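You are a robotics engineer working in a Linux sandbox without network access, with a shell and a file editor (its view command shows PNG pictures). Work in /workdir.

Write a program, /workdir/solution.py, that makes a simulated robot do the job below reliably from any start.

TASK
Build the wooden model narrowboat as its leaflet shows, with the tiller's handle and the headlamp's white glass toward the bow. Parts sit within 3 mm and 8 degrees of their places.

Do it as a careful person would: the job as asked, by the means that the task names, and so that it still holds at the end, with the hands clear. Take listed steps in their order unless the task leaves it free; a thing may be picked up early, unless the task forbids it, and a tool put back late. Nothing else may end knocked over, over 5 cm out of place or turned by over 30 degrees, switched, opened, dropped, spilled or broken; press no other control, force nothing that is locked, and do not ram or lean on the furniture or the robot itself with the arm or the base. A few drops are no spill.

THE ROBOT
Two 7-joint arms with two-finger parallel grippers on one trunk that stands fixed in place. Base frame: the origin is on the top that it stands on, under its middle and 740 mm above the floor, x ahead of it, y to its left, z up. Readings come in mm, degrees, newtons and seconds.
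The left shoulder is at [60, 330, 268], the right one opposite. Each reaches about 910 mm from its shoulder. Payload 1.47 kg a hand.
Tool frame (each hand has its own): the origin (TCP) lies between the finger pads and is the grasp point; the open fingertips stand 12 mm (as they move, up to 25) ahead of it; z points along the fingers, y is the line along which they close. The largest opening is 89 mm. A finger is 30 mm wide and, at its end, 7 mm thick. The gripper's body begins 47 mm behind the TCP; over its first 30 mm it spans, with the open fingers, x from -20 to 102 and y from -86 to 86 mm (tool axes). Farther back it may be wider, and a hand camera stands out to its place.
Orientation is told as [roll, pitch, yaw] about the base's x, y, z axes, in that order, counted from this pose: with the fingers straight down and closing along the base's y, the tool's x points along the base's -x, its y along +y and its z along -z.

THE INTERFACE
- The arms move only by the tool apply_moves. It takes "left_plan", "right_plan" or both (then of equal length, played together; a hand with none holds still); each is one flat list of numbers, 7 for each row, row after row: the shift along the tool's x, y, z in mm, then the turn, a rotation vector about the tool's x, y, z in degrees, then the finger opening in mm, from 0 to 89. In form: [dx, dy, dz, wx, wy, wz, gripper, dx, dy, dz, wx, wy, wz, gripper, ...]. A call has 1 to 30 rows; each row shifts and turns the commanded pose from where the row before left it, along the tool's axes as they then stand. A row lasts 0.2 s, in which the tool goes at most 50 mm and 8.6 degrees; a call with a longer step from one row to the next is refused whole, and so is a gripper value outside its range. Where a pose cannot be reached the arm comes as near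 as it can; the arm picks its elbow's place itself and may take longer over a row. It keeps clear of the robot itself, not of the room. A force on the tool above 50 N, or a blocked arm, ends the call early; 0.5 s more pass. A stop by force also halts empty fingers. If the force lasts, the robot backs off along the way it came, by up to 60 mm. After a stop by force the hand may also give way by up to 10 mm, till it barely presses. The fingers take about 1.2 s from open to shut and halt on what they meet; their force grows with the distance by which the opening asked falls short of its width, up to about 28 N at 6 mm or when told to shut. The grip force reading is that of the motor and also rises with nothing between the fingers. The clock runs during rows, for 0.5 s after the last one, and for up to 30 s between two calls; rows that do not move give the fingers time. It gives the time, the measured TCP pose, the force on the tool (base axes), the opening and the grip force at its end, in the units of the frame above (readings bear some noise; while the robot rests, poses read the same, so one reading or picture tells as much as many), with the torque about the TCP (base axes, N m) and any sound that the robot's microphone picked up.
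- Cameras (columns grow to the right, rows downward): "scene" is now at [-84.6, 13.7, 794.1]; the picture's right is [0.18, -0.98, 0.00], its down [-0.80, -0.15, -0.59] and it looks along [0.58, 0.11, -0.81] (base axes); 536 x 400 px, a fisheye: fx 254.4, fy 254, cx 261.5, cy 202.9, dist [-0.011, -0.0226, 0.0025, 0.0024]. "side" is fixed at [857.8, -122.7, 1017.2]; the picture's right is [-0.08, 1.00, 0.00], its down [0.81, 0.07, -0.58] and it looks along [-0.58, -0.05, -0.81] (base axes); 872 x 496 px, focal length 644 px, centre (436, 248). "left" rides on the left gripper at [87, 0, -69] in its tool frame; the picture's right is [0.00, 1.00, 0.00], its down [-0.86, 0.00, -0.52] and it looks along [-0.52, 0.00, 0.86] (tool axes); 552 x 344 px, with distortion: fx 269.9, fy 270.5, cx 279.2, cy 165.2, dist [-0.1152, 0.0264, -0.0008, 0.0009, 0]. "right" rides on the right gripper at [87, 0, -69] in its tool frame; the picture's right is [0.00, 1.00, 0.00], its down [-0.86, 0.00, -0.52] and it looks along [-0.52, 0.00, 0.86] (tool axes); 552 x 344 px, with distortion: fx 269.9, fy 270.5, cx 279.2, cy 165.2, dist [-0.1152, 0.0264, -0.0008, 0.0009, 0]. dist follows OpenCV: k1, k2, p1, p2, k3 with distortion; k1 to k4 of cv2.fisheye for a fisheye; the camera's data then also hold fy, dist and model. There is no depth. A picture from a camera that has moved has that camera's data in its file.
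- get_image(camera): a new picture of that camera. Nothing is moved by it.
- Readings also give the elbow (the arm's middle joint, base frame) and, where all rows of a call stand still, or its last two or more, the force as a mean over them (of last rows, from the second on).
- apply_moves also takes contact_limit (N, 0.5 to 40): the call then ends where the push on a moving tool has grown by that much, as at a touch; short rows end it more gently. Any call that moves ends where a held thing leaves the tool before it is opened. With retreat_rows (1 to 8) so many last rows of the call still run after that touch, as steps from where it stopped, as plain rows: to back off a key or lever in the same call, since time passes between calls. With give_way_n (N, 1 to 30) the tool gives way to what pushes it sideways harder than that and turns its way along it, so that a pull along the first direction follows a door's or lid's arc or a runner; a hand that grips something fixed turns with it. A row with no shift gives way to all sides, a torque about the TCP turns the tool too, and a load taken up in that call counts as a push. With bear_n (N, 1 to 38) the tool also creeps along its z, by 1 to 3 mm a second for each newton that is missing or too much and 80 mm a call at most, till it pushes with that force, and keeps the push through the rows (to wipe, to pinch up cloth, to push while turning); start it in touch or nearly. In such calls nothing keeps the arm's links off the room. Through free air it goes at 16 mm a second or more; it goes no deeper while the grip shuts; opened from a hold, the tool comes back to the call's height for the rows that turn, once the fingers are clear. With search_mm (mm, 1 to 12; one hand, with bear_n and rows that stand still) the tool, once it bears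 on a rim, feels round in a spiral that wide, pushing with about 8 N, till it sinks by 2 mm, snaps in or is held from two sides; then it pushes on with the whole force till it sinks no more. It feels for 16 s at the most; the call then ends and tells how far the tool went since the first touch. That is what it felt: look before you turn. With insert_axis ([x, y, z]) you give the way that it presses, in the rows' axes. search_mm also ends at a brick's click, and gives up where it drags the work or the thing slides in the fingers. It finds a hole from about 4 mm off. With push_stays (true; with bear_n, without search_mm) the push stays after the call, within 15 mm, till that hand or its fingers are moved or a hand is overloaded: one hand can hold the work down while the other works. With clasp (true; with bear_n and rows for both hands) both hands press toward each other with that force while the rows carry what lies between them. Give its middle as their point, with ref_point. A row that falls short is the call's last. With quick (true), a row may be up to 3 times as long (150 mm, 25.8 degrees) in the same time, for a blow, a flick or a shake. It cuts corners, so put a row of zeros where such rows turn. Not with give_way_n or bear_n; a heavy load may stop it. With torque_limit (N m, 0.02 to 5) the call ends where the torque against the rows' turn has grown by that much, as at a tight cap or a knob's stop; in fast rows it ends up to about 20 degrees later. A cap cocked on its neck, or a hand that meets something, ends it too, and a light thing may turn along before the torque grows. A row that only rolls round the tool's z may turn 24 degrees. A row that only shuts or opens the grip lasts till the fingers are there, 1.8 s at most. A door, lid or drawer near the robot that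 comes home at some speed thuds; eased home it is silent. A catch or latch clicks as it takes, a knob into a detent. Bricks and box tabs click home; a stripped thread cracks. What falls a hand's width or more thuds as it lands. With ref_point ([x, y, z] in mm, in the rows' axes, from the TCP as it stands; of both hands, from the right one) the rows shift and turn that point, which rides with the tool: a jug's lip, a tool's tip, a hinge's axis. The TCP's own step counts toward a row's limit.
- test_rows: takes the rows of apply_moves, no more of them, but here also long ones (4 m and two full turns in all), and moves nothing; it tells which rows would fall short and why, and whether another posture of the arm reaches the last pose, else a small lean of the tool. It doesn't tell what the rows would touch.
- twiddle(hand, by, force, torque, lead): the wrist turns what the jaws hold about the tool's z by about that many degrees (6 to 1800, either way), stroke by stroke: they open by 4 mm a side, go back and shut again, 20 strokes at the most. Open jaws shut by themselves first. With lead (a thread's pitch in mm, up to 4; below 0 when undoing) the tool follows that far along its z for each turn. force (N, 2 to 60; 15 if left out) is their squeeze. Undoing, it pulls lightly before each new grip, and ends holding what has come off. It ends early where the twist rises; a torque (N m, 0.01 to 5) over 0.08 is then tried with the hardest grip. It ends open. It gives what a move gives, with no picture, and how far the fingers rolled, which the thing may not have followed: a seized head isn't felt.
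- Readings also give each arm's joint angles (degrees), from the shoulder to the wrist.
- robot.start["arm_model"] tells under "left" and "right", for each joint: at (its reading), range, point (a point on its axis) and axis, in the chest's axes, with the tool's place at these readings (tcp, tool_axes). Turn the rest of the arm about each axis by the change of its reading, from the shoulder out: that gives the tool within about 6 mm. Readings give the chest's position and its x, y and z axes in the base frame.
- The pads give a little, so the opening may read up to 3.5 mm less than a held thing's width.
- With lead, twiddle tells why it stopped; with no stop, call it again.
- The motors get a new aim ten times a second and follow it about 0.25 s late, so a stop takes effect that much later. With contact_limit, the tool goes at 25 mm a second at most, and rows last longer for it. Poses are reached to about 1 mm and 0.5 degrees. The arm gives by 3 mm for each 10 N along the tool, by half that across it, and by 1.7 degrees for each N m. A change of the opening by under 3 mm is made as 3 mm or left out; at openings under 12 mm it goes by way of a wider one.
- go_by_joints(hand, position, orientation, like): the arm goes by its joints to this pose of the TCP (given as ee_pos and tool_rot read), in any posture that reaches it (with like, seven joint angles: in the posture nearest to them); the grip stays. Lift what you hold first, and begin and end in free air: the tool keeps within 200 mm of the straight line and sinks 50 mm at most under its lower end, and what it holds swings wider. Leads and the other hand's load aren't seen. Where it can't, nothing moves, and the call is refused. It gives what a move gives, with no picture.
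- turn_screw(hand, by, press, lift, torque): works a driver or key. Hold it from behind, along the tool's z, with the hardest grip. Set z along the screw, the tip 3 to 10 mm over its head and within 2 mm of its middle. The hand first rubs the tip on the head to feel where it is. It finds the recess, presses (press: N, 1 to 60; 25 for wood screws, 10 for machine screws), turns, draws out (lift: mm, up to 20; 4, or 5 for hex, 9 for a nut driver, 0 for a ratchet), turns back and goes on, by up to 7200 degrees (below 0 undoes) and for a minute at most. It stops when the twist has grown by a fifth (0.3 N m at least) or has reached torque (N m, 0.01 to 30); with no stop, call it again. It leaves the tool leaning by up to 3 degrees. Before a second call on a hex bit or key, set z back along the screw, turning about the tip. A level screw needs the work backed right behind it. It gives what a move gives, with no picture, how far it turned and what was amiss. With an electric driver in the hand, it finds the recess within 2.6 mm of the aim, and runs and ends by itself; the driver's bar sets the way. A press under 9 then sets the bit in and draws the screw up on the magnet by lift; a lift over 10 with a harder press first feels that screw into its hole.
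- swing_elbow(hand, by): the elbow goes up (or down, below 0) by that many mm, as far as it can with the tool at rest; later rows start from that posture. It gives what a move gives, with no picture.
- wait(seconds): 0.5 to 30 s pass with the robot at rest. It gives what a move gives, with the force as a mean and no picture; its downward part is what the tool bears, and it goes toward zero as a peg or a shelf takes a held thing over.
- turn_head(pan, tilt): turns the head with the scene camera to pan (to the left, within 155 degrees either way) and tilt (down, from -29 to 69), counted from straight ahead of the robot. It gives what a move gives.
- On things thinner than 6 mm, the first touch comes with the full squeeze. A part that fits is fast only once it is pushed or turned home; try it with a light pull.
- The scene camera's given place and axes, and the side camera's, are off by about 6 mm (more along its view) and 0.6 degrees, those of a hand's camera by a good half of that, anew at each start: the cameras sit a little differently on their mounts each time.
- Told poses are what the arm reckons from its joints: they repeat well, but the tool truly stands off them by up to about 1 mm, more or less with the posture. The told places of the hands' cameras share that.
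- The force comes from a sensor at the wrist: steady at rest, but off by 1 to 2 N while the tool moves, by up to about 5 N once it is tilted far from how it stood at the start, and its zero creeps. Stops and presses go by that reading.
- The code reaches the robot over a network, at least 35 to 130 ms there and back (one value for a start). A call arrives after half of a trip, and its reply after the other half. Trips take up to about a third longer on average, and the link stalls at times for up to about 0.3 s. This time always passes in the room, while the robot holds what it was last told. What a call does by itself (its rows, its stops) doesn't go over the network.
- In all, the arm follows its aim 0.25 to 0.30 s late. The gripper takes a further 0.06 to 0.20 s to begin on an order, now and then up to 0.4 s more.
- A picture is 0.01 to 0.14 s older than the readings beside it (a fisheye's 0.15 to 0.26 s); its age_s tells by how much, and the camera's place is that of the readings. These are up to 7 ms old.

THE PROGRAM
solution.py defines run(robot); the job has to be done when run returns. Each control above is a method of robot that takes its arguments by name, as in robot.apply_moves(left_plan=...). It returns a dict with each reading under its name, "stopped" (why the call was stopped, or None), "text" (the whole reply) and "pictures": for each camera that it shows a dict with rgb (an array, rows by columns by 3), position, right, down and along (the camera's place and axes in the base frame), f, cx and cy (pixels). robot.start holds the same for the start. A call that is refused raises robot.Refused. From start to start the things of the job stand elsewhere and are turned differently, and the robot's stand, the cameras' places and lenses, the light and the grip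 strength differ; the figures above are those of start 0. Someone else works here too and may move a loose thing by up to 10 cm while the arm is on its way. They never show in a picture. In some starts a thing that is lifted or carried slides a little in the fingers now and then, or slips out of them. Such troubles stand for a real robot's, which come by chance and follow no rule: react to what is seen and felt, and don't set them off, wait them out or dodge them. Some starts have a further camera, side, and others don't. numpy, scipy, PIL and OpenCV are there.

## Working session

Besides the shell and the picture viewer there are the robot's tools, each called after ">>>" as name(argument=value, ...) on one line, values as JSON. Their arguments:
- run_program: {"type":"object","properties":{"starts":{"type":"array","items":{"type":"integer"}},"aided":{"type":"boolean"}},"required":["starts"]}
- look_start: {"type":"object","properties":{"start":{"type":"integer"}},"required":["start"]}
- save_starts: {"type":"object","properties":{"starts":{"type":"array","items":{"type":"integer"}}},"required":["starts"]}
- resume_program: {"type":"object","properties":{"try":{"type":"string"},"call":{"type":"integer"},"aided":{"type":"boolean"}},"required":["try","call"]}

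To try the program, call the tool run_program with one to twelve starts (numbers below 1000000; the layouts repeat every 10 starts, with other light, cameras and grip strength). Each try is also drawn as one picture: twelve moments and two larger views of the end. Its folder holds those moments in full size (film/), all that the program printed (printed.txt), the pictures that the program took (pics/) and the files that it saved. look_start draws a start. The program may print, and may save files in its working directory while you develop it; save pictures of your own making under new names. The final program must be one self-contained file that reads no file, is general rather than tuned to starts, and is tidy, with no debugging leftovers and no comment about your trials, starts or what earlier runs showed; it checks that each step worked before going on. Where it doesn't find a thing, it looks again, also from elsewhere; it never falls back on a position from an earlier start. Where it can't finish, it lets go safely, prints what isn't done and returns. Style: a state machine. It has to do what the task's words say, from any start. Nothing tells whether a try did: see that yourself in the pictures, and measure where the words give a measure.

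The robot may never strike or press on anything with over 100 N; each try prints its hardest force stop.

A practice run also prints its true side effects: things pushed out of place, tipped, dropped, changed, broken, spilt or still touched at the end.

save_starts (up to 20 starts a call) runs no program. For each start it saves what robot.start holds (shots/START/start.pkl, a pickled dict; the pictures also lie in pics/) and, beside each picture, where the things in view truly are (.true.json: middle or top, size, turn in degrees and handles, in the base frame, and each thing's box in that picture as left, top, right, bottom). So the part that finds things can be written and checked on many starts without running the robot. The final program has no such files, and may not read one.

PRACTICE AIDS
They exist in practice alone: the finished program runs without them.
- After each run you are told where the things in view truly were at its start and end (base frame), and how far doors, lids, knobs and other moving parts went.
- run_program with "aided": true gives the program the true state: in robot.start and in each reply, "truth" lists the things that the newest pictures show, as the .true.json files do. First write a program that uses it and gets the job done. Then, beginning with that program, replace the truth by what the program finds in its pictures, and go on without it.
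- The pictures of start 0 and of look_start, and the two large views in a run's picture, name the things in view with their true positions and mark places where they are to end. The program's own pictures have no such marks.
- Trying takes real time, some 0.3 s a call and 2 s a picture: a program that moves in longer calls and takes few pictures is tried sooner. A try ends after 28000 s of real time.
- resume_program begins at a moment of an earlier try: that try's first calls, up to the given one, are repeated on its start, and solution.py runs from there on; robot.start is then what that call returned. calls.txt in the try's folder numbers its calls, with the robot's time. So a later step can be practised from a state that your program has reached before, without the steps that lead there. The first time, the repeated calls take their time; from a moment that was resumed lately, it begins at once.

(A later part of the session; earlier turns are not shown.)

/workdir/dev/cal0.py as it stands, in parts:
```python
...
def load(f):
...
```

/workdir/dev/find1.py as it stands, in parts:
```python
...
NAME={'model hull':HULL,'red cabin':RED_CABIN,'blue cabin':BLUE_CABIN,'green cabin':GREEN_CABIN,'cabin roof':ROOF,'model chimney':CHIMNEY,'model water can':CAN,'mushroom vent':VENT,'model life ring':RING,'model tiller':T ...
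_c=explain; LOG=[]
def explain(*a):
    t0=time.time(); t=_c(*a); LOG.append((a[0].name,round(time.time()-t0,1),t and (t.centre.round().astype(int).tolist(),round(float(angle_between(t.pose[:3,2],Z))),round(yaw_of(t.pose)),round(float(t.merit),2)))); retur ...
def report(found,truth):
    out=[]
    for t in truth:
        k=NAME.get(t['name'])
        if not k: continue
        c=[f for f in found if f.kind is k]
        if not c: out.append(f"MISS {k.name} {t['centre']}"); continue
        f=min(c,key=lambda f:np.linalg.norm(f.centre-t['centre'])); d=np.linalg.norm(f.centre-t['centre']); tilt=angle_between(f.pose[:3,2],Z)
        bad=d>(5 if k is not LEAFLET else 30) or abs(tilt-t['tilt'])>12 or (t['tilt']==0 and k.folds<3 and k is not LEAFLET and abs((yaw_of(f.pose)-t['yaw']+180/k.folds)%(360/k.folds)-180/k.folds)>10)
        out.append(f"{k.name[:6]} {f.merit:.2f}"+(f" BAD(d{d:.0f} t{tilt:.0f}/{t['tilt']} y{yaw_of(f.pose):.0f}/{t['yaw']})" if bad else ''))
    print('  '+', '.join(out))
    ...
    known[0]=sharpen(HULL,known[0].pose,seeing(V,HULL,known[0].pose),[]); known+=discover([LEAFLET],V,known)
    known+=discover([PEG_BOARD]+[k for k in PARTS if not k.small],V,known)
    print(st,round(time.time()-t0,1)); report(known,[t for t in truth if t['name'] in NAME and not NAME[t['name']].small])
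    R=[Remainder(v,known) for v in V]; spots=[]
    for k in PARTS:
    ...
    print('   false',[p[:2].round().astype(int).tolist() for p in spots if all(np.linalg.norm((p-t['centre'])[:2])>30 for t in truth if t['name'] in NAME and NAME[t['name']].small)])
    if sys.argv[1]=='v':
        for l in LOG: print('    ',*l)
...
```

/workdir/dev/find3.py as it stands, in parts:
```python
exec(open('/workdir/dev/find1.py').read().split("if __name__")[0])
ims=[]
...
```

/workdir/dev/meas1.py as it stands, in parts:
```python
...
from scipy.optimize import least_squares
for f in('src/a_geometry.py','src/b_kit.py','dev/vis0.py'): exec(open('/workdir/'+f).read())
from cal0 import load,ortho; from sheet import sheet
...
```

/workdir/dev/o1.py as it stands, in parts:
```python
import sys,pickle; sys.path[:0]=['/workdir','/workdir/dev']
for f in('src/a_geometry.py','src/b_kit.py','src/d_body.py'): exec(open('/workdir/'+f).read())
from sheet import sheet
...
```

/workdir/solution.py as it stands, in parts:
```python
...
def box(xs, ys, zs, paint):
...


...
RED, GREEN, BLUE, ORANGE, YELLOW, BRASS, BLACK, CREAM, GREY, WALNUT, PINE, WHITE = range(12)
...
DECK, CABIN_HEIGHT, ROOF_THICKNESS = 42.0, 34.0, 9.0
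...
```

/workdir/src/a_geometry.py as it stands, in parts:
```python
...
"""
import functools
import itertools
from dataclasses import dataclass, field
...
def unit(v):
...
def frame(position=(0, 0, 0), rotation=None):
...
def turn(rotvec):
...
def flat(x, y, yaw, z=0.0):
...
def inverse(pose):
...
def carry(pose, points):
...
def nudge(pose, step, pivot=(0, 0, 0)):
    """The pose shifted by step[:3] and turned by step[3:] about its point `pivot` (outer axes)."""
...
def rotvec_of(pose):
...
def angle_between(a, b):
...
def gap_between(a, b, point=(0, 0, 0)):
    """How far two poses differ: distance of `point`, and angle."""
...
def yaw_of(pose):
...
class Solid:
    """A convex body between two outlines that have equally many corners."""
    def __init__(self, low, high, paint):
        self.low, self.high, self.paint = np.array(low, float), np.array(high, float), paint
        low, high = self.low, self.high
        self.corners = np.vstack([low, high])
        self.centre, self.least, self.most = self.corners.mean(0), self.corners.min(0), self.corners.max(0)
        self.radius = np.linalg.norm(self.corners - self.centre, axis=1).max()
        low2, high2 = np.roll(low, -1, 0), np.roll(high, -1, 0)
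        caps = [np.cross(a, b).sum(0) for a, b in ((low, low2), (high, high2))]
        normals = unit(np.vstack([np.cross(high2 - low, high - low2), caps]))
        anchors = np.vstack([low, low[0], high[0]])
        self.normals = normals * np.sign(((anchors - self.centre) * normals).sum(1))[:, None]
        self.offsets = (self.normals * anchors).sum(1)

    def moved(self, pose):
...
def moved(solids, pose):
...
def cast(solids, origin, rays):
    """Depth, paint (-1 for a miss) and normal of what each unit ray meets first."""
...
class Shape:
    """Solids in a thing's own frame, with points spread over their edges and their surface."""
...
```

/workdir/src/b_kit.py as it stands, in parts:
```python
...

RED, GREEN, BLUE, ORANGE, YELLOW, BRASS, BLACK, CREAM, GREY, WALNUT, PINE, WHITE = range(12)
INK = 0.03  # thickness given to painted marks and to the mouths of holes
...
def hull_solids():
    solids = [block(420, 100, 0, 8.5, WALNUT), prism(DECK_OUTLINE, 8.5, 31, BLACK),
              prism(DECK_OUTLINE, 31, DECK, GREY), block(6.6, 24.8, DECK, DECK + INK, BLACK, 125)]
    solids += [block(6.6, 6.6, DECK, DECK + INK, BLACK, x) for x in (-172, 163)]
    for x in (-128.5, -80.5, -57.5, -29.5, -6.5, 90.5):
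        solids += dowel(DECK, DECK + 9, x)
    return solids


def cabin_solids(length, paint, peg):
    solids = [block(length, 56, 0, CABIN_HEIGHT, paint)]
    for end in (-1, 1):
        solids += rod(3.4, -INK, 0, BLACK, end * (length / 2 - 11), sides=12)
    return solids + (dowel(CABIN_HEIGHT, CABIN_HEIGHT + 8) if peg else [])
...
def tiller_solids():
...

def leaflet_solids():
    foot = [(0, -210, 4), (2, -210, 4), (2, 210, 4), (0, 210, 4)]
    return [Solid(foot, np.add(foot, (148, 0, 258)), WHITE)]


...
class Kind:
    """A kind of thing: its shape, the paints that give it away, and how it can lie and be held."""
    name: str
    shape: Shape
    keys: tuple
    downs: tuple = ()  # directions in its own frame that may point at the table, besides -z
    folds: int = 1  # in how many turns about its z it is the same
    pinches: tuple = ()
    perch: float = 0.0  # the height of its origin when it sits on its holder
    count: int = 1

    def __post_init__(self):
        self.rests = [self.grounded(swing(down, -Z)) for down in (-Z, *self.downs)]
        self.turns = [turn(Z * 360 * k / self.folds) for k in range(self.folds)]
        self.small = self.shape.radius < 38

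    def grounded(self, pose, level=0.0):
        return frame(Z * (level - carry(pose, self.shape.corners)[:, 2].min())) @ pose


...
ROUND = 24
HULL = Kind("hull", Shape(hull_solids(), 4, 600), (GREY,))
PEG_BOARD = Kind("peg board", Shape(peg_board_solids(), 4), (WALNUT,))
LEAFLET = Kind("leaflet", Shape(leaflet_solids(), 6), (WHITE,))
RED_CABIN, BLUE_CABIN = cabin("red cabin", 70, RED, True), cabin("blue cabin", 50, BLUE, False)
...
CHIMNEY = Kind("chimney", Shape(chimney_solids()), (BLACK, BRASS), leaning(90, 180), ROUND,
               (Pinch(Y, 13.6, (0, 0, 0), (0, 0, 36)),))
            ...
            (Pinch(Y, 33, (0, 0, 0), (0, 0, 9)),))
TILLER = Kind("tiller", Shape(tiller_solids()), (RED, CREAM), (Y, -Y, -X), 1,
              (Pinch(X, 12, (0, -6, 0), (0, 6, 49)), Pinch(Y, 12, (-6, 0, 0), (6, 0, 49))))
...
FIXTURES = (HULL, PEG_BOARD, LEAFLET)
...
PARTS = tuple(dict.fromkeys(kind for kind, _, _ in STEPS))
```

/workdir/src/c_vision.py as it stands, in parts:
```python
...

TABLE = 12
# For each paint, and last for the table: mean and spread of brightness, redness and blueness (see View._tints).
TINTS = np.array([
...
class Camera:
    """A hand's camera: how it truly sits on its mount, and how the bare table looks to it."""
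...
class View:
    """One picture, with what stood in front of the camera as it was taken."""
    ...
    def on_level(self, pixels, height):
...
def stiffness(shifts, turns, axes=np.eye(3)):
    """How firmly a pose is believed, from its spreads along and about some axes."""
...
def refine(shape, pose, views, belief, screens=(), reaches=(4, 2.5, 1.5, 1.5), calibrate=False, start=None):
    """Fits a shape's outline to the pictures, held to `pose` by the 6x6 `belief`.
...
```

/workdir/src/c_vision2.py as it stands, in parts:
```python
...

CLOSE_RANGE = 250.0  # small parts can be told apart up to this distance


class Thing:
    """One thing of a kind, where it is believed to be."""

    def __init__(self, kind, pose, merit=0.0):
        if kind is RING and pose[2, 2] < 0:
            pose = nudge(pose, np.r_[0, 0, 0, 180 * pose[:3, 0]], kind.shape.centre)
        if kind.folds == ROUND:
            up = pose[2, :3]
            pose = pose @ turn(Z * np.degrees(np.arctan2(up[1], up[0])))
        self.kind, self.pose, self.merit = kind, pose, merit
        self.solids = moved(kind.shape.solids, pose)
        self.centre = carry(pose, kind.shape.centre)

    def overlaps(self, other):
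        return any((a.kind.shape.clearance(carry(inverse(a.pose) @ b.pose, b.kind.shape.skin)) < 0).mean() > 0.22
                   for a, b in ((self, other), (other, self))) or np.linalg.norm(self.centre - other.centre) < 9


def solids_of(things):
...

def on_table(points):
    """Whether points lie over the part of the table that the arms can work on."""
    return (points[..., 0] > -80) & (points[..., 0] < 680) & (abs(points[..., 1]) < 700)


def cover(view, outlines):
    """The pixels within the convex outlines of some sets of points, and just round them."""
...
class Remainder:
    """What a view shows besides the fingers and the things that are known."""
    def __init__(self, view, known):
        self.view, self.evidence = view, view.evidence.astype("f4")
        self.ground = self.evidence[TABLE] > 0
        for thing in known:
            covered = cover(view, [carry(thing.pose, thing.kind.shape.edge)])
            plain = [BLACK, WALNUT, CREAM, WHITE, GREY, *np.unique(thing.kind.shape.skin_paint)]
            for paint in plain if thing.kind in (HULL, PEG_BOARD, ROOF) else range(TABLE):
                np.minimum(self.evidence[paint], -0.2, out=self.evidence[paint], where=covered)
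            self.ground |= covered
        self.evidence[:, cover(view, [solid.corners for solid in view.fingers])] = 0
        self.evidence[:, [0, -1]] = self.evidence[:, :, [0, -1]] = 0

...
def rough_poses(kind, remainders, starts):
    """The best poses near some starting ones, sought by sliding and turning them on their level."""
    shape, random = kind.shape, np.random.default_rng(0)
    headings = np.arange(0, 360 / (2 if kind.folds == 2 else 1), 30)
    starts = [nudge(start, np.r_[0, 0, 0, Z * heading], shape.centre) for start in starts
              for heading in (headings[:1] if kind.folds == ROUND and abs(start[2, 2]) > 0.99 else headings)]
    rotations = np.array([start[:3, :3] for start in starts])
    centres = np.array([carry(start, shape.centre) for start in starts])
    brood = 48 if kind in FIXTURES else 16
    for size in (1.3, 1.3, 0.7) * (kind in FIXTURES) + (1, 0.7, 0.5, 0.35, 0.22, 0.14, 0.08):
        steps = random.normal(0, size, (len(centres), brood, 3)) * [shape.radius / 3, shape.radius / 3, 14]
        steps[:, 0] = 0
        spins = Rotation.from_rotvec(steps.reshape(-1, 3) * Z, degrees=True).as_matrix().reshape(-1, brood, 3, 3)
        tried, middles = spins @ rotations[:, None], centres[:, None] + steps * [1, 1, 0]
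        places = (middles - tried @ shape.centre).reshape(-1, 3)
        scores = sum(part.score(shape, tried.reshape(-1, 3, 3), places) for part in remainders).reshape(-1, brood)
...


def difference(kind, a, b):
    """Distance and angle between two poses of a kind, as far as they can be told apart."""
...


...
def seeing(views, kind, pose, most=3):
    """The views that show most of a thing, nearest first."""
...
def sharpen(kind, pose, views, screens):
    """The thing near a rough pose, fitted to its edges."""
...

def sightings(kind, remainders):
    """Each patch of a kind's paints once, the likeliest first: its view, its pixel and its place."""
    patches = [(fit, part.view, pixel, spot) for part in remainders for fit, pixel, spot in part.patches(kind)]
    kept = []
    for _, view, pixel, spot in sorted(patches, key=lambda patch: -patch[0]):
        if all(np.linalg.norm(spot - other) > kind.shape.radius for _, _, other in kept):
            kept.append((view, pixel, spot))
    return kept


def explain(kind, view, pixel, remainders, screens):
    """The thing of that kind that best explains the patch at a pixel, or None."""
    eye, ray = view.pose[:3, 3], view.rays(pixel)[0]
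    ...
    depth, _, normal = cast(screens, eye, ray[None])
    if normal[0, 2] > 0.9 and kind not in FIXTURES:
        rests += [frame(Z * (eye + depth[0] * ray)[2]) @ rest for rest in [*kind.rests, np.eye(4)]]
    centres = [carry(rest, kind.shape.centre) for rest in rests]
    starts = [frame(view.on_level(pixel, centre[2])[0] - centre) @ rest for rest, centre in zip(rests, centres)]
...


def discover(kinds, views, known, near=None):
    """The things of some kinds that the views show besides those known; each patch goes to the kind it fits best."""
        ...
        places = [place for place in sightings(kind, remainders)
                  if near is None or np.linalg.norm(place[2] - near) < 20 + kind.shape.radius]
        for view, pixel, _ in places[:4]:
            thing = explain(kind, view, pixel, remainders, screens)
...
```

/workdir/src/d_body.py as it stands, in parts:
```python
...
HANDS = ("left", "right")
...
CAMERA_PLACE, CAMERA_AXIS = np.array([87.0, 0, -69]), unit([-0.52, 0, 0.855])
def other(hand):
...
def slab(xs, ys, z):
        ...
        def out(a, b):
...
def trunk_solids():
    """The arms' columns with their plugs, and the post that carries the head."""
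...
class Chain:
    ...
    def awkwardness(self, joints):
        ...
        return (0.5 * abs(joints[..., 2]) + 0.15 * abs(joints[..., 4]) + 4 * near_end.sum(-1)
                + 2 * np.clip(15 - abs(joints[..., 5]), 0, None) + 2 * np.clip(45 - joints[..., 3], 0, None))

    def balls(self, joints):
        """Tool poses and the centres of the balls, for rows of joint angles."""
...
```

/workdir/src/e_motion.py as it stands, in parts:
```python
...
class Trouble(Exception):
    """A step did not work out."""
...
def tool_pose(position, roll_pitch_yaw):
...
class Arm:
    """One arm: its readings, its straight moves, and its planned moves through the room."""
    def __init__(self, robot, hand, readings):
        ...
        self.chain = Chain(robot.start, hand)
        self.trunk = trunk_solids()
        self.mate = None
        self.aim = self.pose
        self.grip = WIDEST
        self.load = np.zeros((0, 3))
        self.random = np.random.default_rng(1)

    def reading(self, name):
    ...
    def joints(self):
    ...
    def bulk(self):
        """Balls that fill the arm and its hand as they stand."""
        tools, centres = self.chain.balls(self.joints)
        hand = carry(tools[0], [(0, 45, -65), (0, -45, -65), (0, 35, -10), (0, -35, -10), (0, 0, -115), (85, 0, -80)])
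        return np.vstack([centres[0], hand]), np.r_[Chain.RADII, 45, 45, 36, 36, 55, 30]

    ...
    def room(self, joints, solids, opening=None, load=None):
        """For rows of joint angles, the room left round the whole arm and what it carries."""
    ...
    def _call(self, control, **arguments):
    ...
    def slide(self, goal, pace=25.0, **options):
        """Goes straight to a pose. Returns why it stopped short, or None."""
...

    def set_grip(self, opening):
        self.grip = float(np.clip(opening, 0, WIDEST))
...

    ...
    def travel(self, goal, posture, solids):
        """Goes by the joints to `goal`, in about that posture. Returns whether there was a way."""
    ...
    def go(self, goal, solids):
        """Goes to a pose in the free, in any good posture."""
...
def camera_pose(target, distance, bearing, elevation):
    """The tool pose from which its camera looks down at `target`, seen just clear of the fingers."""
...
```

```bash
cd /workdir && python3 - <<'E'
s=open('src/c_vision2.py').read()
old=s[s.index("        self.evidence[:, cover(view, [solid.corners for solid in view.fingers])]"):s.index("def difference(")]
new='''        self.hidden = cover(view, [solid.corners for solid in [*view.fingers, *TRUNK]])
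        self.hidden[[0, -1]] = self.hidden[:, [0, -1]] = True
        self.evidence[:, self.hidden] = 0

    def painted(self, kind):
        speck = np.ones((2, 2) if kind.small else (5, 5))
        gap = np.ones([2 * int(900 / max(self.view.pose[2, 3], 130)) + 1] * 2)
        mask = (self.evidence[list(kind.keys)].max(0) > 0.6).astype(np.uint8)
        return cv2.morphologyEx(cv2.morphologyEx(mask, cv2.MORPH_OPEN, speck), cv2.MORPH_CLOSE, gap)

    def patches(self, kind):
        """For each patch that could be a thing of that kind: how likely it is one, its pixel, and its place."""
        view, shape = self.view, kind.shape
        count, labels, stats, middles = cv2.connectedComponentsWithStats(self.painted(kind))
        if count == 1:
            return
        spots = view.on_level(middles[1:], kind.sought.centre[2] if kind in FIXTURES else 12)
        scale = np.linalg.norm(spots - view.pose[:3, 3], axis=1) / view.focal[0]
        share = stats[1:, 4] * scale ** 2 / (shape.skin_area * np.isin(shape.skin_paint, kind.keys).sum() / 3)
        short = stats[1:, 2:4].max(1) * scale < 4 * shape.radius
        for k in np.flatnonzero(on_table(spots) & short & (share > 0.12) & (share < 5)):
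            patch = (labels == k + 1).astype(np.uint8)
            around = cv2.dilate(patch, np.ones((15, 15))) > cv2.dilate(patch, np.ones((7, 7)))
            ground = (self.ground[around & ~self.hidden].sum() + 1) / ((around & ~self.hidden).sum() + 2)
            yield min(share[k], 1 / share[k]) * (ground ** 3 if kind.small else 1), middles[k + 1], spots[k]

    def denies(self, kind, spot):
        """Whether the view shows that place plainly, and none of the kind's paints there."""
        points = spot + np.mgrid[-8:9:4, -8:9:4, 0:1].reshape(3, -1).T
        pixels = self.view.pixels(carry(inverse(self.view.pose), points))
        x, y = np.clip(pixels, 0, self.view.size - 1).astype(int).T
        return not (self.hidden | self.covered)[y, x].any() and self.evidence[:, y, x][list(kind.keys)].max() < 0.3

    def score(self, shape, rotations, places, step):
        """How well the paints of every so many points of a shape match in each of many poses."""
        view, seen = self.view, inverse(self.view.pose)
        rotations = (seen[:3, :3] @ rotations).transpose(0, 2, 1)
        points = shape.skin[::step] @ rotations + carry(seen, places)[:, None]
        facing = -(shape.skin_normal[::step] @ (rotations @ unit(points.mean(1))[:, :, None]))[..., 0]
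        spots = np.clip(view.pixels(points.astype("f4")) + 0.5, 0, view.size - 1).astype(int)
        return (np.maximum(facing, 0) * self.evidence[shape.skin_paint[::step], spots[..., 1], spots[..., 0]]).sum(1)


def rough_poses(kind, remainders, starts):
    """The best poses near some starting ones, sought by sliding and turning them on their level."""
    shape, random = kind.sought, np.random.default_rng(0)
    headings = np.arange(0, 360 / (2 if kind.folds == 2 else 1), 30)
    starts = [nudge(start, np.r_[0, 0, 0, Z * heading], shape.centre) for start in starts
              for heading in (headings[:1] if kind.folds == ROUND and abs(start[2, 2]) > 0.99 else headings)]
    rotations = np.array([start[:3, :3] for start in starts])
    centres = np.array([carry(start, shape.centre) for start in starts])
    big = shape.radius > 100
    brood, step = (40, 2) if big else (16, len(shape.skin) // 110 + 1)
    for size in (1.3, 1.3, 0.7) * big + (1, 0.7, 0.5, 0.35, 0.22, 0.14, 0.08) + (0.1, 0.04) * big:
        steps = random.normal(0, size, (len(centres), brood, 3)) * [shape.radius / 3, shape.radius / 3, 14]
        steps *= random.uniform(0.3, 1.3, steps.shape) * (np.arange(brood) > 0)[:, None]
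        spins = Rotation.from_rotvec(steps.reshape(-1, 3) * Z, degrees=True).as_matrix().reshape(-1, brood, 3, 3)
        tried, middles = spins @ rotations[:, None], centres[:, None] + steps * [1, 1, 0]
        places = (middles - tried @ shape.centre).reshape(-1, 3)
        scores = sum(part.score(shape, tried.reshape(-1, 3, 3), places, step if size > 0.3 else 1)
                     for part in remainders).reshape(-1, brood)
        scores[~on_table(middles)] = -np.inf
        rows = np.argsort(-scores.max(1))[:max(6 if big else 14, int(0.75 * len(scores)))]
        best = rows, scores[rows].argmax(1)
        rotations, centres, scores = tried[best], middles[best], scores[best]
    poses = []
    for rotation, centre, score in zip(rotations, centres, scores):
        pose = frame(centre - rotation @ shape.centre, rotation)
        if score > max(0, 0.7 * scores[0]) and all(difference(kind, pose, other)[1] > 24 for other in poses):
            poses.append(pose)
    return poses[:7 if kind.small else 3]


'''
s=s.replace(old,new)
s=s.replace("        self.ground = self.evidence[TABLE] > 0\n","        self.covered = np.zeros(view.size[::-1], bool)\n")
s=s.replace("            self.ground |= covered\n","            self.covered |= covered\n        self.ground = self.covered | (self.evidence[TABLE] > 0)\n")
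old=s[s.index("def sightings("):s.index("def explain(")]
new='''def sightings(kind, remainders):
    """Each patch of a kind's paints once, the likeliest first: its view, its pixel and its place."""
    patches = [(fit * 0.3 ** sum(kind.small and other.denies(kind, spot) for other in remainders if other is not part),
                part.view, pixel, spot) for part in remainders for fit, pixel, spot in part.patches(kind)]
    kept = []
    for fit, view, pixel, spot in sorted(patches, key=lambda patch: -patch[0]):
        if fit > 0.08 and all(np.linalg.norm(spot - other) > kind.shape.radius + 6 for _, _, other in kept):
            kept.append((view, pixel, spot))
    return kept


'''
s=s.replace(old,new)
s=s.replace("centres = [carry(rest, kind.shape.centre) for rest in rests]","centres = [carry(rest, kind.sought.centre) for rest in rests]")
s=s.replace("CLOSE_RANGE = 250.0  # small parts can be told apart up to this distance\n\n\n","")
open('src/c_vision2.py','w').write(s)
s=open('src/b_kit.py').read()
s=s.replace("PINE, WHITE = range(12)","PINE, WHITE, TABLE = range(13)")
s=s.replace('''def leaflet_solids():
    foot = [(0, -210, 4), (2, -210, 4), (2, 210, 4), (0, 210, 4)]
    return [Solid(foot, np.add(foot, (148, 0, 258)), WHITE)]
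''','''def leaflet_solids(height=258):
    foot = [(0, -210, 4), (2, -210, 4), (2, 210, 4), (0, 210, 4)]
    return [Solid(foot, np.add(foot, (0.575 * height, 0, height)), WHITE)]
''')
s=s.replace('''    count: int = 1

    def __post_init__(self):
''','''    count: int = 1
    sought: Shape = None  # what is matched in a rough search, if not its shape

    def __post_init__(self):
        self.sought = self.sought or self.shape
''')
s=s.replace('''LEAFLET = Kind("leaflet", Shape(leaflet_solids(), 6), (WHITE,))''','''LEAFLET = Kind("leaflet", Shape(leaflet_solids(), 6), (WHITE,),
               sought=Shape(leaflet_solids(70) + [box((-24, -2), (-235, 235), (0, INK), TABLE)], 50, 600))''')
s=s.replace("Shape(hull_solids(), 4, 600)","Shape(hull_solids(), 4, 1100)").replace("Shape(tiller_solids()), (RED, CREAM)","Shape(tiller_solids()), (RED,)")
open('src/b_kit.py','w').write(s)
s=open('src/c_vision.py').read(); open('src/c_vision.py','w').write(s.replace("TABLE = 12\n",""))
s=open('src/d_body.py').read()
s=s.replace("    return solids\n\n\nclass Chain","    return solids\n\n\nTRUNK = trunk_solids()\n\n\nclass Chain"); open('src/d_body.py','w').write(s)
s=open('src/e_motion.py').read()
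s=s.replace("        self.trunk = trunk_solids()\n","").replace("self.trunk","TRUNK"); open('src/e_motion.py','w').write(s)
s=open('dev/find1.py').read()
a=s.index("    R=[Remainder"); b=s.index("    if sys.argv[1]=='v'")
s=s[:a]+'''    R=[Remainder(v,known) for v in V]; out=[]
    for k in PARTS:
        if k.small:
            P=[p[2] for p in sightings(k,R)]; T=[np.array(t['centre']) for t in truth if NAME.get(t['name']) is k]
            out.append(f"{k.name[:5]} {[next((i for i,p in enumerate(P) if np.linalg.norm((p-t)[:2])<20),None) for t in T]}/{len(P)}")
    print('  ',*out)
'''+s[b:]
s=s.replace("d>(5 if","d>(7 if").replace("k is not LEAFLET and abs","k not in (LEAFLET,PEG_BOARD) and abs")
open('dev/find1.py','w').write(s)
E
python3 dev/find1.py q 10 11 12 13 14 > v/o1.txt & python3 dev/find1.py q 15 16 17 18 19 | tail -n +2; wait; tail -n +2 v/o1.txt
```

```text
Traceback (most recent call last):
  File "/workdir/dev/find1.py", line 22, in <module>
    known=discover([HULL],V[:4],[]); print(st,'first hull',[(t.centre.round(),round(yaw_of(t.pose)),round(float(t.merit),2)) for t in known])
  File "/workdir/src/c_vision2.py", line 208, in discover
    thing = explain(kind, view, pixel, remainders, screens)
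  File "/workdir/dev/find1.py", line 6, in explain
    t0=time.time(); t=_c(*a); LOG.append((a[0].name,round(time.time()-t0,1),t and (t.centre.round().astype(int).tolist(),round(float(angle_between(t.pose[:3,2],Z))),round(yaw_of(t.pose)),round(float(t.merit),2)))); return t
                      ~~^^^^
  File "/workdir/src/c_vision2.py", line 197, in explain
    for pose in rough_poses(kind, [part for part in remainders if part.view in near], starts)]
                ~~~~~~~~~~~^^^^^^^^^^^^^^^^^^^^^^^^^^^^^^^^^^^^^^^^^^^^^^^^^^^^^^^^^^^^^^^^^^
  File "/workdir/src/c_vision2.py", line 109, in rough_poses
    for size in (1.3, 1.3, 0.7) * big + (1, 0.7, 0.5, 0.35, 0.22, 0.14, 0.08) + (0.1, 0.04) * big:
                ~~~~~~~~~~~~~~~~^~~~~
TypeError: can't multiply sequence by non-int of type 'numpy.bool'
Traceback (most recent call last):
  File "/workdir/dev/find1.py", line 22, in <module>
    known=discover([HULL],V[:4],[]); print(st,'first hull',[(t.centre.round(),round(yaw_of(t.pose)),round(float(t.merit),2)) for t in known])
  File "/workdir/src/c_vision2.py", line 208, in discover
    thing = explain(kind, view, pixel, remainders, screens)
  File "/workdir/dev/find1.py", line 6, in explain
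    t0=time.time(); t=_c(*a); LOG.append((a[0].name,round(time.time()-t0,1),t and (t.centre.round().astype(int).tolist(),round(float(angle_between(t.pose[:3,2],Z))),round(yaw_of(t.pose)),round(float(t.merit),2)))); return t
                      ~~^^^^
  File "/workdir/src/c_vision2.py", line 197, in explain
    for pose in rough_poses(kind, [part for part in remainders if part.view in near], starts)]
                ~~~~~~~~~~~^^^^^^^^^^^^^^^^^^^^^^^^^^^^^^^^^^^^^^^^^^^^^^^^^^^^^^^^^^^^^^^^^^
  File "/workdir/src/c_vision2.py", line 109, in rough_poses
    for size in (1.3, 1.3, 0.7) * big + (1, 0.7, 0.5, 0.35, 0.22, 0.14, 0.08) + (0.1, 0.04) * big:
                ~~~~~~~~~~~~~~~~^~~~~
TypeError: can't multiply sequence by non-int of type 'numpy.bool'
```

```bash
cd /workdir && sed -i 's/self.radius = np.linalg.norm(self.corners - self.centre, axis=1).max()$/self.radius = float(np.linalg.norm(self.corners - self.centre, axis=1).max())/' src/a_geometry.py; python3 dev/find1.py q 10 11 12 13 14 > v/o1.txt & cd /workdir; sleep 1; python3 dev/find1.py q 15 16 17 18 19 | tail -n +2; wait; tail -n +2 v/o1.txt
```

```text
15 first hull [(array([246., 111.,  30.]), -93, 0.43)]
15 7.0
  hull 0.84, red ca 0.89, blue c 0.85, green  0.89, roof 0.76, MISS leaflet [528.0, 140.0, 133.0], peg bo 0.81
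   chimn [2]/7 water [1]/9 life  [0]/4 vent [1, 2]/6 tille [0]/1 headl [2]/6 bow b [0]/1
16 first hull [(array([252., -73.,  29.]), -90, 0.53)]
16 3.9
  hull 0.82, red ca 0.91, blue c 0.83, green  0.83, roof 0.83, leafle 0.74, peg bo 0.73
   chimn [4]/12 water [2]/8 life  [0]/4 vent [3, 1]/7 tille [0]/1 headl [0]/9 bow b [0]/2
17 first hull [(array([225.,  23.,  29.]), -93, 0.64)]
17 4.5
  hull 0.81, red ca 0.70, blue c 0.86, green  0.88, roof 0.81, leafle 0.70, peg bo 0.83
   chimn [3]/11 water [0]/8 life  [0]/4 vent [3, 0]/10 tille [0]/1 headl [1]/9 bow b [0]/2
18 first hull []
10 first hull [(array([212., -76.,  25.]), -79, 0.43)]
10 6.3
  hull 0.72, red ca 0.90, blue c 0.92, green  0.93, roof 0.78, leafle 0.84, peg bo 0.75
   chimn [2]/12 water [1]/6 life  [0]/5 vent [1, 2]/7 tille [0]/1 headl [2]/8 bow b [0]/2
11 first hull [(array([202.,  79.,  27.]), -90, 0.58)]
11 5.3
  hull 0.72, red ca 0.90, blue c 0.80, green  0.76, roof 0.73, leafle 0.59 BAD(d33 t1/0 y-2/-92.0), peg bo 0.80
   chimn [2]/15 water [0]/12 life  [0]/7 vent [1, 0]/9 tille [0]/2 headl [4]/10 bow b [0]/2
12 first hull [(array([265., -89.,  25.]), -90, 0.71)]
12 4.1
  hull 0.83, red ca 0.80, blue c 0.97, green  0.90, roof 0.88, leafle 0.42 BAD(d106 t0/0 y-3/-91.0), peg bo 0.77
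   chimn [2]/8 water [0]/6 life  [0]/5 vent [1, 0]/7 tille [0]/1 headl [4]/6 bow b [0]/2
13 first hull [(array([240.,  17.,  27.]), -90, 0.53)]
13 8.1
  hull 0.69, red ca 0.61, blue c 0.82, green  0.74, roof 0.68, MISS leaflet [526.0, 38.0, 133.0], peg bo 0.85
   chimn [1]/7 water [1]/8 life  [0]/4 vent [0, 2]/6 tille [0]/1 headl [4]/6 bow b [0]/1
14 first hull [(array([257.,  30.,  28.]), -90, 0.68)]
14 4.9
  hull 0.85, red ca 0.82, blue c 0.96, green  0.87, roof 0.76, leafle 0.72, peg bo 0.88
   chimn [2]/8 water [0]/6 life  [0]/1 vent [3, 0]/9 tille [0]/1 headl [1]/8 bow b [0]/2Traceback (most recent call last):
  File "/workdir/dev/find1.py", line 24, in <module>
    known[0]=sharpen(HULL,known[0].pose,seeing(V,HULL,known[0].pose),[]); known+=discover([LEAFLET],V,known)
                          ~~~~~^^^
IndexError: list index out of range
```

```bash
cd /workdir && python3 - <<'E'
s=open('src/c_vision2.py').read()
s=s.replace('''    big = shape.radius > 100
    brood, step = (40, 2) if big else (16, len(shape.skin) // 110 + 1)
    for size in (1.3, 1.3, 0.7) * big + (1, 0.7, 0.5, 0.35, 0.22, 0.14, 0.08) + (0.1, 0.04) * big:
''','''    brood, step = 16 if kind.small else 32, len(shape.skin) // 110 + 1
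    for size in (1, 0.7, 0.5, 0.35, 0.22, 0.14, 0.08):
''').replace("[:max(6 if big else 14, int","[:max(12, int").replace("    shape, random = kind.sought, np.random","    shape, random = kind.shape, np.random")
s=s.replace("        scores[~on_table(middles)] = -np.inf\n","")
s=s.replace("kind.sought.centre[2] if kind in FIXTURES else 12","12").replace("carry(rest, kind.sought.centre)","carry(rest, kind.shape.centre)").replace(" and kind not in FIXTURES:",":")
s=s.replace('''def on_table(points):
    """Whether points lie over the part of the table that the arms can work on."""
    return (points[..., 0] > -80) & (points[..., 0] < 680) & (abs(points[..., 1]) < 700)


''','').replace("on_table(spots) & short","within & short")
s=s.replace("        short = stats","        within = ((spots[:, :2] > FIELD[0]) & (spots[:, :2] < FIELD[1])).all(1)\n        short = stats")
s=s.replace('''class Thing:''','''FIELD = np.array([(-80, -700), (680, 700)])  # corners of the area in which things are sought


class Thing:''')
s=s.replace('''    def denies(self''','''    def read(self, points, paint):
        """The evidence for a paint at some points, and whether the view shows them."""
        local = carry(inverse(self.view.pose), points)
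        x, y = np.moveaxis(np.clip(self.view.pixels(local) + 0.5, 0, self.view.size - 1).astype(int), -1, 0)
        shown = ~self.hidden[y, x] & (local[..., 2] > 20)
        return self.evidence[paint, y, x] * shown, shown

    def denies(self''')
old=s[s.index("        pixels = self.view.pixels(carry(inverse(self.view.pose), points))\n        x, y = np.clip"):s.index("    def score(")]
s=s.replace(old,'''        return self.read(points, TABLE)[0].min() > -0.9 and all(
            shown.all() and evidence.max() < 0.3 for evidence, shown in (self.read(points, key) for key in kind.keys))

''')
s=s.replace("        self.covered = np.zeros(view.size[::-1], bool)\n","        self.ground = self.evidence[TABLE] > 0\n").replace("            self.covered |= covered\n        self.ground = self.covered | (self.evidence[TABLE] > 0)\n","            self.ground |= covered\n")
s+='''

def find_fixture(kind, views, known, cell=5):
    """A large thing that stands level, found by matching its top against maps of the whole field; or None."""
    shape, remainders = kind.sought, [Remainder(view, known) for view in views]
    grid = np.moveaxis(np.mgrid[FIELD[0, 0]:FIELD[1, 0]:cell, FIELD[0, 1]:FIELD[1, 1]:cell, 0:1], 0, -1)[:, :, 0]
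    upward = shape.skin_normal[:, 2] > 0.3
    layers = np.c_[shape.skin_paint, np.rint(shape.skin[:, 2] / 8) * 8].astype(int)
    half, headings = int(shape.radius / cell) + 12, np.arange(0, 360, 4)
    scores = np.zeros((len(headings), *grid.shape[:2]), "f4")
    for paint, height in np.unique(layers[upward], axis=0):
        points = shape.skin[upward & (layers == (paint, height)).all(1)]
        evidence, shown = np.sum([part.read(grid + Z * height, paint) for part in remainders], axis=0)
        for score, heading in zip(scores, headings * (len(points) > 4)):
            stencil = np.zeros((2 * half + 1,) * 2, "f4")
            np.add.at(stencil, tuple(np.rint(carry(turn(Z * heading), points)[:, :2].T / cell).astype(int) + half), 1)
            score += cv2.filter2D((evidence / (shown + 0.3)).astype("f4"), -1, stencil, borderType=cv2.BORDER_CONSTANT)
    things = []
    for _ in range(3):
        k, row, column = np.unravel_index(scores.argmax(), scores.shape)
        pose = flat(*grid[row, column, :2], headings[k])
        things.append(sharpen(kind, pose, seeing(views, kind, pose) or views, solids_of(known)))
        alike = (headings - headings[k] + 20) % 360 <= 40
        scores[alike, max(row - 4, 0):row + 5, max(column - 4, 0):column + 5] = -np.inf
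    best = max(things, key=lambda thing: thing.merit)
    return best if best.merit > 0.3 else None
'''
s=s.replace('''        evidence, shown = np.sum([part.read(grid + Z * height, paint) for part in remainders], axis=0)
        for score, heading in zip(scores, headings * (len(points) > 4)):''','''        if len(points) < 8:
            continue
        evidence, shown = np.sum([part.read(grid + Z * height, paint) for part in remainders], axis=0)
        for score, heading in zip(scores, headings):''')
open('src/c_vision2.py','w').write(s)
s=open('dev/find1.py').read()
s=s.replace("known=discover([HULL],V[:4],[])","known=[find_fixture(HULL,V[:4],[])]").replace("known+=discover([LEAFLET],V,known)","known+=[find_fixture(LEAFLET,V,known)]; known+=[find_fixture(PEG_BOARD,V,known)]").replace("[PEG_BOARD]+[k","[k")
open('dev/find1.py','w').write(s)
E
python3 dev/find1.py q 10 11 12 13 14 > v/o1.txt & cd /workdir; sleep 1; python3 dev/find1.py q 15 16 17 18 19 | tail -n +2; wait; tail -n +2 v/o1.txt
```

```text
15 first hull [(array([246., 111.,  30.]), -93, 0.44)]
15 22.9
  hull 0.84, red ca 0.90, blue c 0.86, green  0.89, roof 0.76, leafle 0.83, peg bo 0.82
   chimn [2]/7 water [1]/9 life  [0]/4 vent [1, 2]/7 tille [0]/1 headl [2]/7 bow b [0]/1
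16 first hull [(array([252., -73.,  29.]), -90, 0.53)]
16 22.7
  hull 0.82, red ca 0.95, blue c 0.82, green  0.83, roof 0.83, leafle 0.84, peg bo 0.73
   chimn [4]/12 water [2]/8 life  [0]/4 vent [4, 2]/8 tille [0]/1 headl [0]/9 bow b [0]/1
17 first hull [(array([225.,  23.,  29.]), -93, 0.65)]
17 20.7
  hull 0.81, red ca 0.70, blue c 0.86, green  0.88, roof 0.81, leafle 0.82, peg bo 0.83
   chimn [3]/11 water [0]/7 life  [0]/4 vent [3, 0]/8 tille [0]/1 headl [1]/9 bow b [0]/2
18 first hull [(array([269., 182.,  30.]), -90, 0.52)]
18 22.3
  hull 0.86, red ca 0.94, blue c 0.88, green  0.95, roof 0.85, leafle 0.83, peg bo 0.92
   chimn [4]/11 water [0]/9 life  [0]/6 vent [0, 1]/8 tille [0]/1 headl [1]/8 bow b [0]/1
19 first hull [(array([207., -26.,  26.]), -90, 0.66)]
19 25.3
  hull 0.79, red ca 0.78, blue c 0.85, green  0.87, roof 0.88, leafle 0.59, peg bo 0.84
   chimn [8]/12 water [0]/9 life  [0]/1 vent [0, 1]/13 tille [0]/1 headl [2]/13 bow b [0]/3
10 first hull [(array([212., -76.,  26.]), -79, 0.44)]
10 22.6
  hull 0.72, red ca 0.90, blue c 0.92, green  0.93, roof 0.78, leafle 0.87, peg bo 0.84
   chimn [2]/12 water [1]/7 life  [0]/5 vent [1, 2]/7 tille [0]/1 headl [2]/8 bow b [0]/2
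11 first hull [(array([202.,  80.,  27.]), -90, 0.57)]
11 22.3
  hull 0.72, red ca 0.90, blue c 0.80, green  0.76, roof 0.75, leafle 0.70, peg bo 0.80
   chimn [2]/15 water [0]/13 life  [0]/7 vent [1, 0]/10 tille [0]/2 headl [4]/11 bow b [0]/2
12 first hull [(array([265., -89.,  25.]), -90, 0.7)]
12 20.9
  hull 0.83, red ca 0.83, blue c 0.97, green  0.90, roof 0.88, leafle 0.83, peg bo 0.77
   chimn [2]/8 water [0]/6 life  [0]/5 vent [1, 0]/7 tille [0]/1 headl [4]/6 bow b [0]/2
13 first hull [(array([240.,  17.,  27.]), -90, 0.52)]
13 21.7
  hull 0.69, red ca 0.61, blue c 0.82, green  0.77, roof 0.71, leafle 0.69, peg bo 0.85
   chimn [1]/10 water [1]/7 life  [0]/4 vent [0, 2]/7 tille [0]/1 headl [5]/8 bow b [0]/1
14 first hull [(array([257.,  30.,  28.]), -90, 0.68)]
14 24.2
  hull 0.85, red ca 0.82, blue c 0.96, green  0.87, roof 0.77, leafle 0.74, peg bo 0.88
   chimn [2]/9 water [0]/6 life  [0]/1 vent [3, 0]/10 tille [0]/1 headl [1]/9 bow b [0]/2
```

```bash
cd /workdir && python3 - <<'E'
s=open('src/c_vision2.py').read()
old=s[s.index("    half, headings = int(shape.radius"):s.index("    things = []\n    for _ in range(3)")]
new='''    rim, headings, (rows, columns) = int(shape.radius / cell) + 12, np.arange(0, 360, 4), grid.shape[:2]
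    scores = np.zeros((len(headings), rows, columns), "f4")
    for paint, height in np.unique(layers[upward], axis=0):
        points = shape.skin[upward & (layers == (paint, height)).all(1)]
        evidence, shown = np.sum([part.read(grid + Z * height, paint) for part in remainders], axis=0)
        chart = np.pad(evidence / (shown + 0.3), rim).astype("f4")
        for score, heading in zip(scores, headings):
            for i, j in np.rint(carry(turn(Z * heading), points)[:, :2] / cell).astype(int) + rim:
                score += chart[i:i + rows, j:j + columns]
'''
s=s.replace(old,new).replace("known, cell=5)","known, cell=6)")
s=s.replace('''        self.centre = carry(pose, kind.shape.centre)
''','''        self.centre = carry(pose, kind.shape.centre)
        self.bounds = box(*zip(kind.shape.corners.min(0), kind.shape.corners.max(0)), GREY).moved(pose)
''')
s=s.replace("for view, pixel, _ in places[:4]:","for _, view, pixel, _ in places[:4]:").replace("np.linalg.norm(place[2] - near)","np.linalg.norm((place[3] - near)[:2])")
s=s.replace("for _, _, other in kept):\n            kept.append((view, pixel, spot))","for *_, other in kept):\n            kept.append((fit, view, pixel, spot))").replace("the likeliest first: its view,","the likeliest first: how likely, its view,")
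open('src/c_vision2.py','w').write(s)

s=open('src/e_motion.py').read()
s=s.replace('''        self.mate = None
''','''        self.mate = None
        self.side = 1 if hand == "left" else -1
        self.park_pose = tool_pose((150, self.side * 650, 330), (0, 0, self.side * 90))
        self.park_joints = self.joints
        self.taken_as_parked = False
''')
s=s.replace('''        tools, centres = self.chain.balls(self.joints)
        hand = carry''','''        tools, centres = self.chain.balls(self.park_joints if self.taken_as_parked else self.joints)
        hand = carry''')
s=s.replace('''    def set_grip(self''','''    def rest(self, seconds=0.5):
        self._call(self.robot.wait, seconds=seconds)

    def set_grip(self''')
open('src/e_motion.py','w').write(s)
s=open('src/d_body.py').read()
s=s.replace("+ 2 * np.clip(15 - abs(joints[..., 5]), 0, None) + 2","+ 1.5 * np.clip(15 - joints[..., 5], 0, 60) + 2")
open('src/d_body.py','w').write(s)
s=open('src/a_geometry.py').read()
s=s.replace("import functools\n","import contextlib\nimport functools\n")
open('src/a_geometry.py','w').write(s)
E
cat > src/f_bench.py <<'E'


# ---------------------------------------------------------------- the bench

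SMALL_PARTS = tuple(kind for kind in PARTS if kind.small)
# Places to look at from high up, on a hand's own side: x, y, the bearings to try, and the elevation.
SURVEY = ((400, 130, (0, -30), 70), (430, 400, (0, 30, -30), 75),
          (120, 480, (180, 150, -150, 120, -120), 65), (130, 130, (180, 150, -150), 70))
SECOND_SURVEY = ((470, 250, (40, 70, 10), 65), (500, 0, (-20, 0), 60), (300, 560, (90, 60, 120), 70),
                 (40, 460, (-150, 180, -120), 60), (60, 170, (150, 180, 120), 55), (270, 0, (-90, -60, -120), 80))
# Views of the hull that tell how a camera sits: place along the hull, distance, bearing, elevation.
CALIBRATION = ((-130, 190, 0, 80), (-130, 170, -90, 50), (130, 190, 0, 45), (130, 170, 90, 60), (0, 260, 180, 65))


class Bench:
    """The arms, what is known to be on the table, and the looking that keeps this knowledge fresh."""

    def __init__(self, robot):
        self.robot, readings = robot, dict(robot.start)
        self.arms = [Arm(robot, hand, readings) for hand in HANDS]
        self.cameras = {arm: Camera(robot.start["pictures"][arm.hand], arm.pose) for arm in self.arms}
        for arm, mate in zip(self.arms, self.arms[::-1]):
            arm.mate = mate
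        with self.planning():
            for arm in self.arms:
                arm.park_joints = arm.postures([arm.park_pose], [])[0][1]
        self.active = self.arms[0]
        self.fixtures = {}
        self.loose, self.built, self.holders = [], [], []

    # -- what is where

    @property
    def hull(self):
        return self.fixtures[HULL]

    def things(self, without=None):
        return [thing for thing in [*self.fixtures.values(), *self.built, *self.loose] if thing is not without]

    def missing(self):
        return [kind for kind in PARTS if sum(thing.kind is kind for thing in self.things()) < kind.count]

    def background(self):
        """Solids that stand for the leaflet and for the other people's things behind it."""
        if LEAFLET not in self.fixtures:
            return [box((385, 900), (-420, 420), (0, 275), GREY), box((600, 1200), (-450, 450), (0, 600), GREY)]
        foot, wide = self.fixtures[LEAFLET].pose, (-214, 214)
        return moved([Solid(slab((-4, 200), wide, 0), slab((148, 200), wide, 268), GREY),
                      box((200, 700), (-330, 330), (0, 600), GREY), box((195, 700), (-900, 900), (0, 50), GREY)], foot)

    def obstacles(self, without=None):
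        """Coarse solids for planning the arms' ways; while parts are missing, they may lie anywhere."""
        solids = [thing.bounds for thing in self.things(without) if thing.kind is not LEAFLET]
        return solids + self.holders + self.background() + [box((-80, 900), (-700, 700), (0, 30), GREY)] * bool(
            self.missing())

    def surroundings(self, without=None):
        """Fine solids for planning where the fingers go."""
        return solids_of(self.things(without)) + self.holders + self.background() + TRUNK

    # -- taking turns

    @contextlib.contextmanager
    def planning(self):
        """Within this, each arm plans as if its mate were out of the way."""
        for arm in self.arms:
            arm.taken_as_parked = True
        try:
            yield
        finally:
            for arm in self.arms:
                arm.taken_as_parked = False

    def park(self, arm):
        if gap_between(arm.pose, arm.park_pose)[0] > 10:
            solids = self.obstacles()
            if not (arm.travel(arm.park_pose, arm.park_joints, solids) or arm.go(arm.park_pose, solids)):
                raise Trouble(f"the {arm.hand} arm found no way to its resting place")

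    def use(self, arm):
        self.park(arm.mate)
        self.active = arm

    # -- looking

    def snap(self, arm):
        arm.rest()
        picture = self.robot.get_image(camera=arm.hand)["pictures"][arm.hand]
        return View(picture, self.cameras[arm], arm.opening)

    def standpoints(self, arm, target, distance, bearings, elevation):
        """The ways in which an arm can look at a place: cost, bearing, pose and posture of each."""
        solids, found = self.obstacles(), []
        screens = self.background() + TRUNK
        with self.planning():
            for bearing in bearings:
                pose = camera_pose(np.array(target, float), distance, bearing, elevation)
                eye = carry(pose, CAMERA_PLACE)
                if cast(screens, eye, unit(target - eye)[None])[0][0] < distance - 25:
                    continue
                postures = arm.postures([pose], solids)
                if postures and arm.room(postures[0][1], solids)[0] > 14:
                    found.append((postures[0][0], bearing, pose, postures[0][1]))
        return sorted(found, key=lambda standpoint: standpoint[0])

    def look(self, arm, target, distance, bearings, elevation):
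        """A list with one view of a place from the best of some bearings, or an empty one."""
        self.use(arm)
        for _, _, pose, posture in self.standpoints(arm, target, distance, bearings, elevation):
            if arm.travel(pose, posture, self.obstacles()):
                return [self.snap(arm)]
        return []

    def circle(self, target, distance, count, first=0):
        """Yields views of a place from well different sides, with the arm that gets round it best."""
        def spread(standpoint, taken):
            apart = min((abs((standpoint[1] - other[1] + 180) % 360 - 180) for other in taken), default=110)
            return min(apart, 110) - 0.4 * standpoint[0]

        tours = []
        for arm in self.arms:
            standpoints = []
            for elevation in (56, 72, 42):
                if len(standpoints) < 2 * count:
                    standpoints += self.standpoints(arm, target, distance, range(first, first + 360, 30), elevation)
            taken, worth = [], 25.0 * (arm is self.active)
            while standpoints and len(taken) < count + 2:
                best = max(range(len(standpoints)), key=lambda k: spread(standpoints[k], taken))
                worth += max(spread(standpoints[best], taken), 5) * (len(taken) < count)
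                taken.append(standpoints.pop(best))
            tours.append((worth * bool(taken), arm, sorted(taken[:count], key=lambda s: s[3][6]) + taken[count:]))
        for _, arm, tour in sorted(tours, key=lambda tour: -tour[0]):
            left = count
            for _, _, pose, posture in tour:
                self.use(arm)
                if left and arm.travel(pose, posture, self.obstacles()):
                    left -= 1
                    yield self.snap(arm)
            if left < count:
                return

    def survey(self, arm, places):
        return [view for x, y, bearings, elevation in places for view in self.look(
            arm, np.array([x, arm.side * y, 0]), 400, [arm.side * bearing for bearing in bearings], elevation)]

    def calibrate(self, arm):
        """Finds how a hand's camera sits on its mount, from several views of the hull. Returns the views."""
        views = [view for x, distance, bearing, elevation in CALIBRATION for view in self.look(
            arm, carry(self.hull.pose, (x, 0, DECK)), distance, arm.side * bearing + np.array([0, 25, -25]), elevation)]
        if len(views) < 3:
            raise Trouble(f"the {arm.hand} camera got too few views of the hull")
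        self.cameras[arm].offset = np.eye(4)
        level = flat(*self.hull.pose[:2, 3], yaw_of(self.hull.pose))
        fit = refine(HULL.shape, level, views, stiffness((8, 8, 0.3), (0.1, 0.1, 2)),
                     reaches=(14, 11, 9, 7, 5, 3, 2, 1.5, 1.5), calibrate=True)
        if fit.support < 0.5:
            raise Trouble(f"the {arm.hand} camera's views of the hull do not agree")
        self.fixtures[HULL] = Thing(HULL, fit.pose)
        return views

    def inspect(self, spot, first=0):
        """Looks closely at a place and notes the missing small part that lies there, if one does."""
        kinds, views = [kind for kind in self.missing() if kind.small], []
        for view in self.circle(spot, 175, 3, first):
            views.append(view)
            remainder = Remainder(view, self.things())
            if len(views) == 1 and all(remainder.denies(kind, spot) for kind in kinds):
                return []
        found = discover(kinds, views, self.things(), spot)[:1] if views else []
        self.loose += [thing for thing in found if thing.merit > 0.4]
        return found

    def take_stock(self, views, visits=14):
        """Notes the missing parts that some views from afar show, going close to each small one."""
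        self.loose += discover([kind for kind in self.missing() if not kind.small], views, self.things())
        visited = []
        while len(visited) < visits:
            remainders = [Remainder(view, self.things()) for view in views]
            spots = [(fit - (kind is CHIMNEY) - (spot[0] > 570), spot) for kind in self.missing() if kind.small
                     for fit, _, _, spot in sightings(kind, remainders)
                     if all(np.linalg.norm(spot - other) > 25 for other in visited)]
            if not spots:
                break
            here = self.active.pose[:3, 3]
            visited.append(max(spots, key=lambda pair: pair[0] - np.linalg.norm(pair[1] - here) / 1500)[1])
            self.inspect(visited[-1])
E
cat > dev/t6.py <<'E'

import pickle,time
def run(robot):
    B=Bench(robot); out=[]; T0=time.time()
    snap0=Bench.snap; get0=robot.get_image; tag=['survey']
    class R:
        def get_image(self,camera):
            r=get0(camera=camera); out.append(dict(tag=tag[0],hand=camera,pic=r['pictures'][camera],truth=r.get('truth'),opening=B.active.opening)); return r
    B.robot=R()
    for a in B.arms:
        p=a.pose; a.slide(frame((min(p[0,3],360),p[1,3],max(p[2,3],330)),p[:3,:3]))
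    V=[]
    for a in B.arms:
        tag[0]='survey'; V+=B.survey(a,SURVEY)
        if HULL not in B.fixtures: B.fixtures[HULL]=find_fixture(HULL,V,[])
        tag[0]='calib'; B.calibrate(a); print(a.hand,B.cameras[a].offset[:3,3].round(1),rotvec_of(B.cameras[a].offset).round(2),round(time.time()-T0))
    for k in (LEAFLET,PEG_BOARD): B.fixtures[k]=find_fixture(k,V,B.things())
    ins0=B.inspect; n=[0]
    def ins(spot):
        n[0]+=1; tag[0]=('close',n[0],spot); k=len(out); r=ins0(spot); print(spot.round(),B.active.hand,len(out)-k,[(t.kind.name,t.centre.round(1).tolist(),round(angle_between(t.pose[:3,2],Z)),round(float(t.merit),2)) for t in r],round(time.time()-T0)); return r
    B.inspect=ins
    B.take_stock(V); print('missing',[k.name for k in B.missing()],B.active.readings['time'])
    pickle.dump(dict(pics=out,offsets={a.hand:B.cameras[a].offset for a in B.arms},places={a.hand:B.cameras[a].place for a in B.arms},things=[(t.kind.name,t.pose) for t in B.things()]),open('tour.pkl','wb'))
_leg0=Arm._leg
def _leg(self,goal,posture):
    try: _leg0(self,goal,posture)
    except self.robot.Refused as e:
        print('REF',self.hand,e,self.joints,posture.round(1),goal[:3,3].round(),self.pose[:3,3].round()); raise
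Arm._leg=_leg
E
cat src/*.py dev/t6.py > solution.py; python3 -c "
import solution,pickle,time
class R: start=pickle.load(open('shots/3/start.pkl','rb'))
t=time.time(); B=solution.Bench(R); print([a.park_joints.round() for a in B.arms],time.time()-t)"; ls src
```

```text
[array([ -63.,  -29.,   -9.,  127.,   -4.,   82., -160.]), array([ -63.,  -29.,   -9.,  127.,   -4.,   82., -160.])] 0.059388160705566406
a_geometry.py
b_kit.py
c_vision.py
c_vision2.py
d_body.py
e_motion.py
f_bench.py
```

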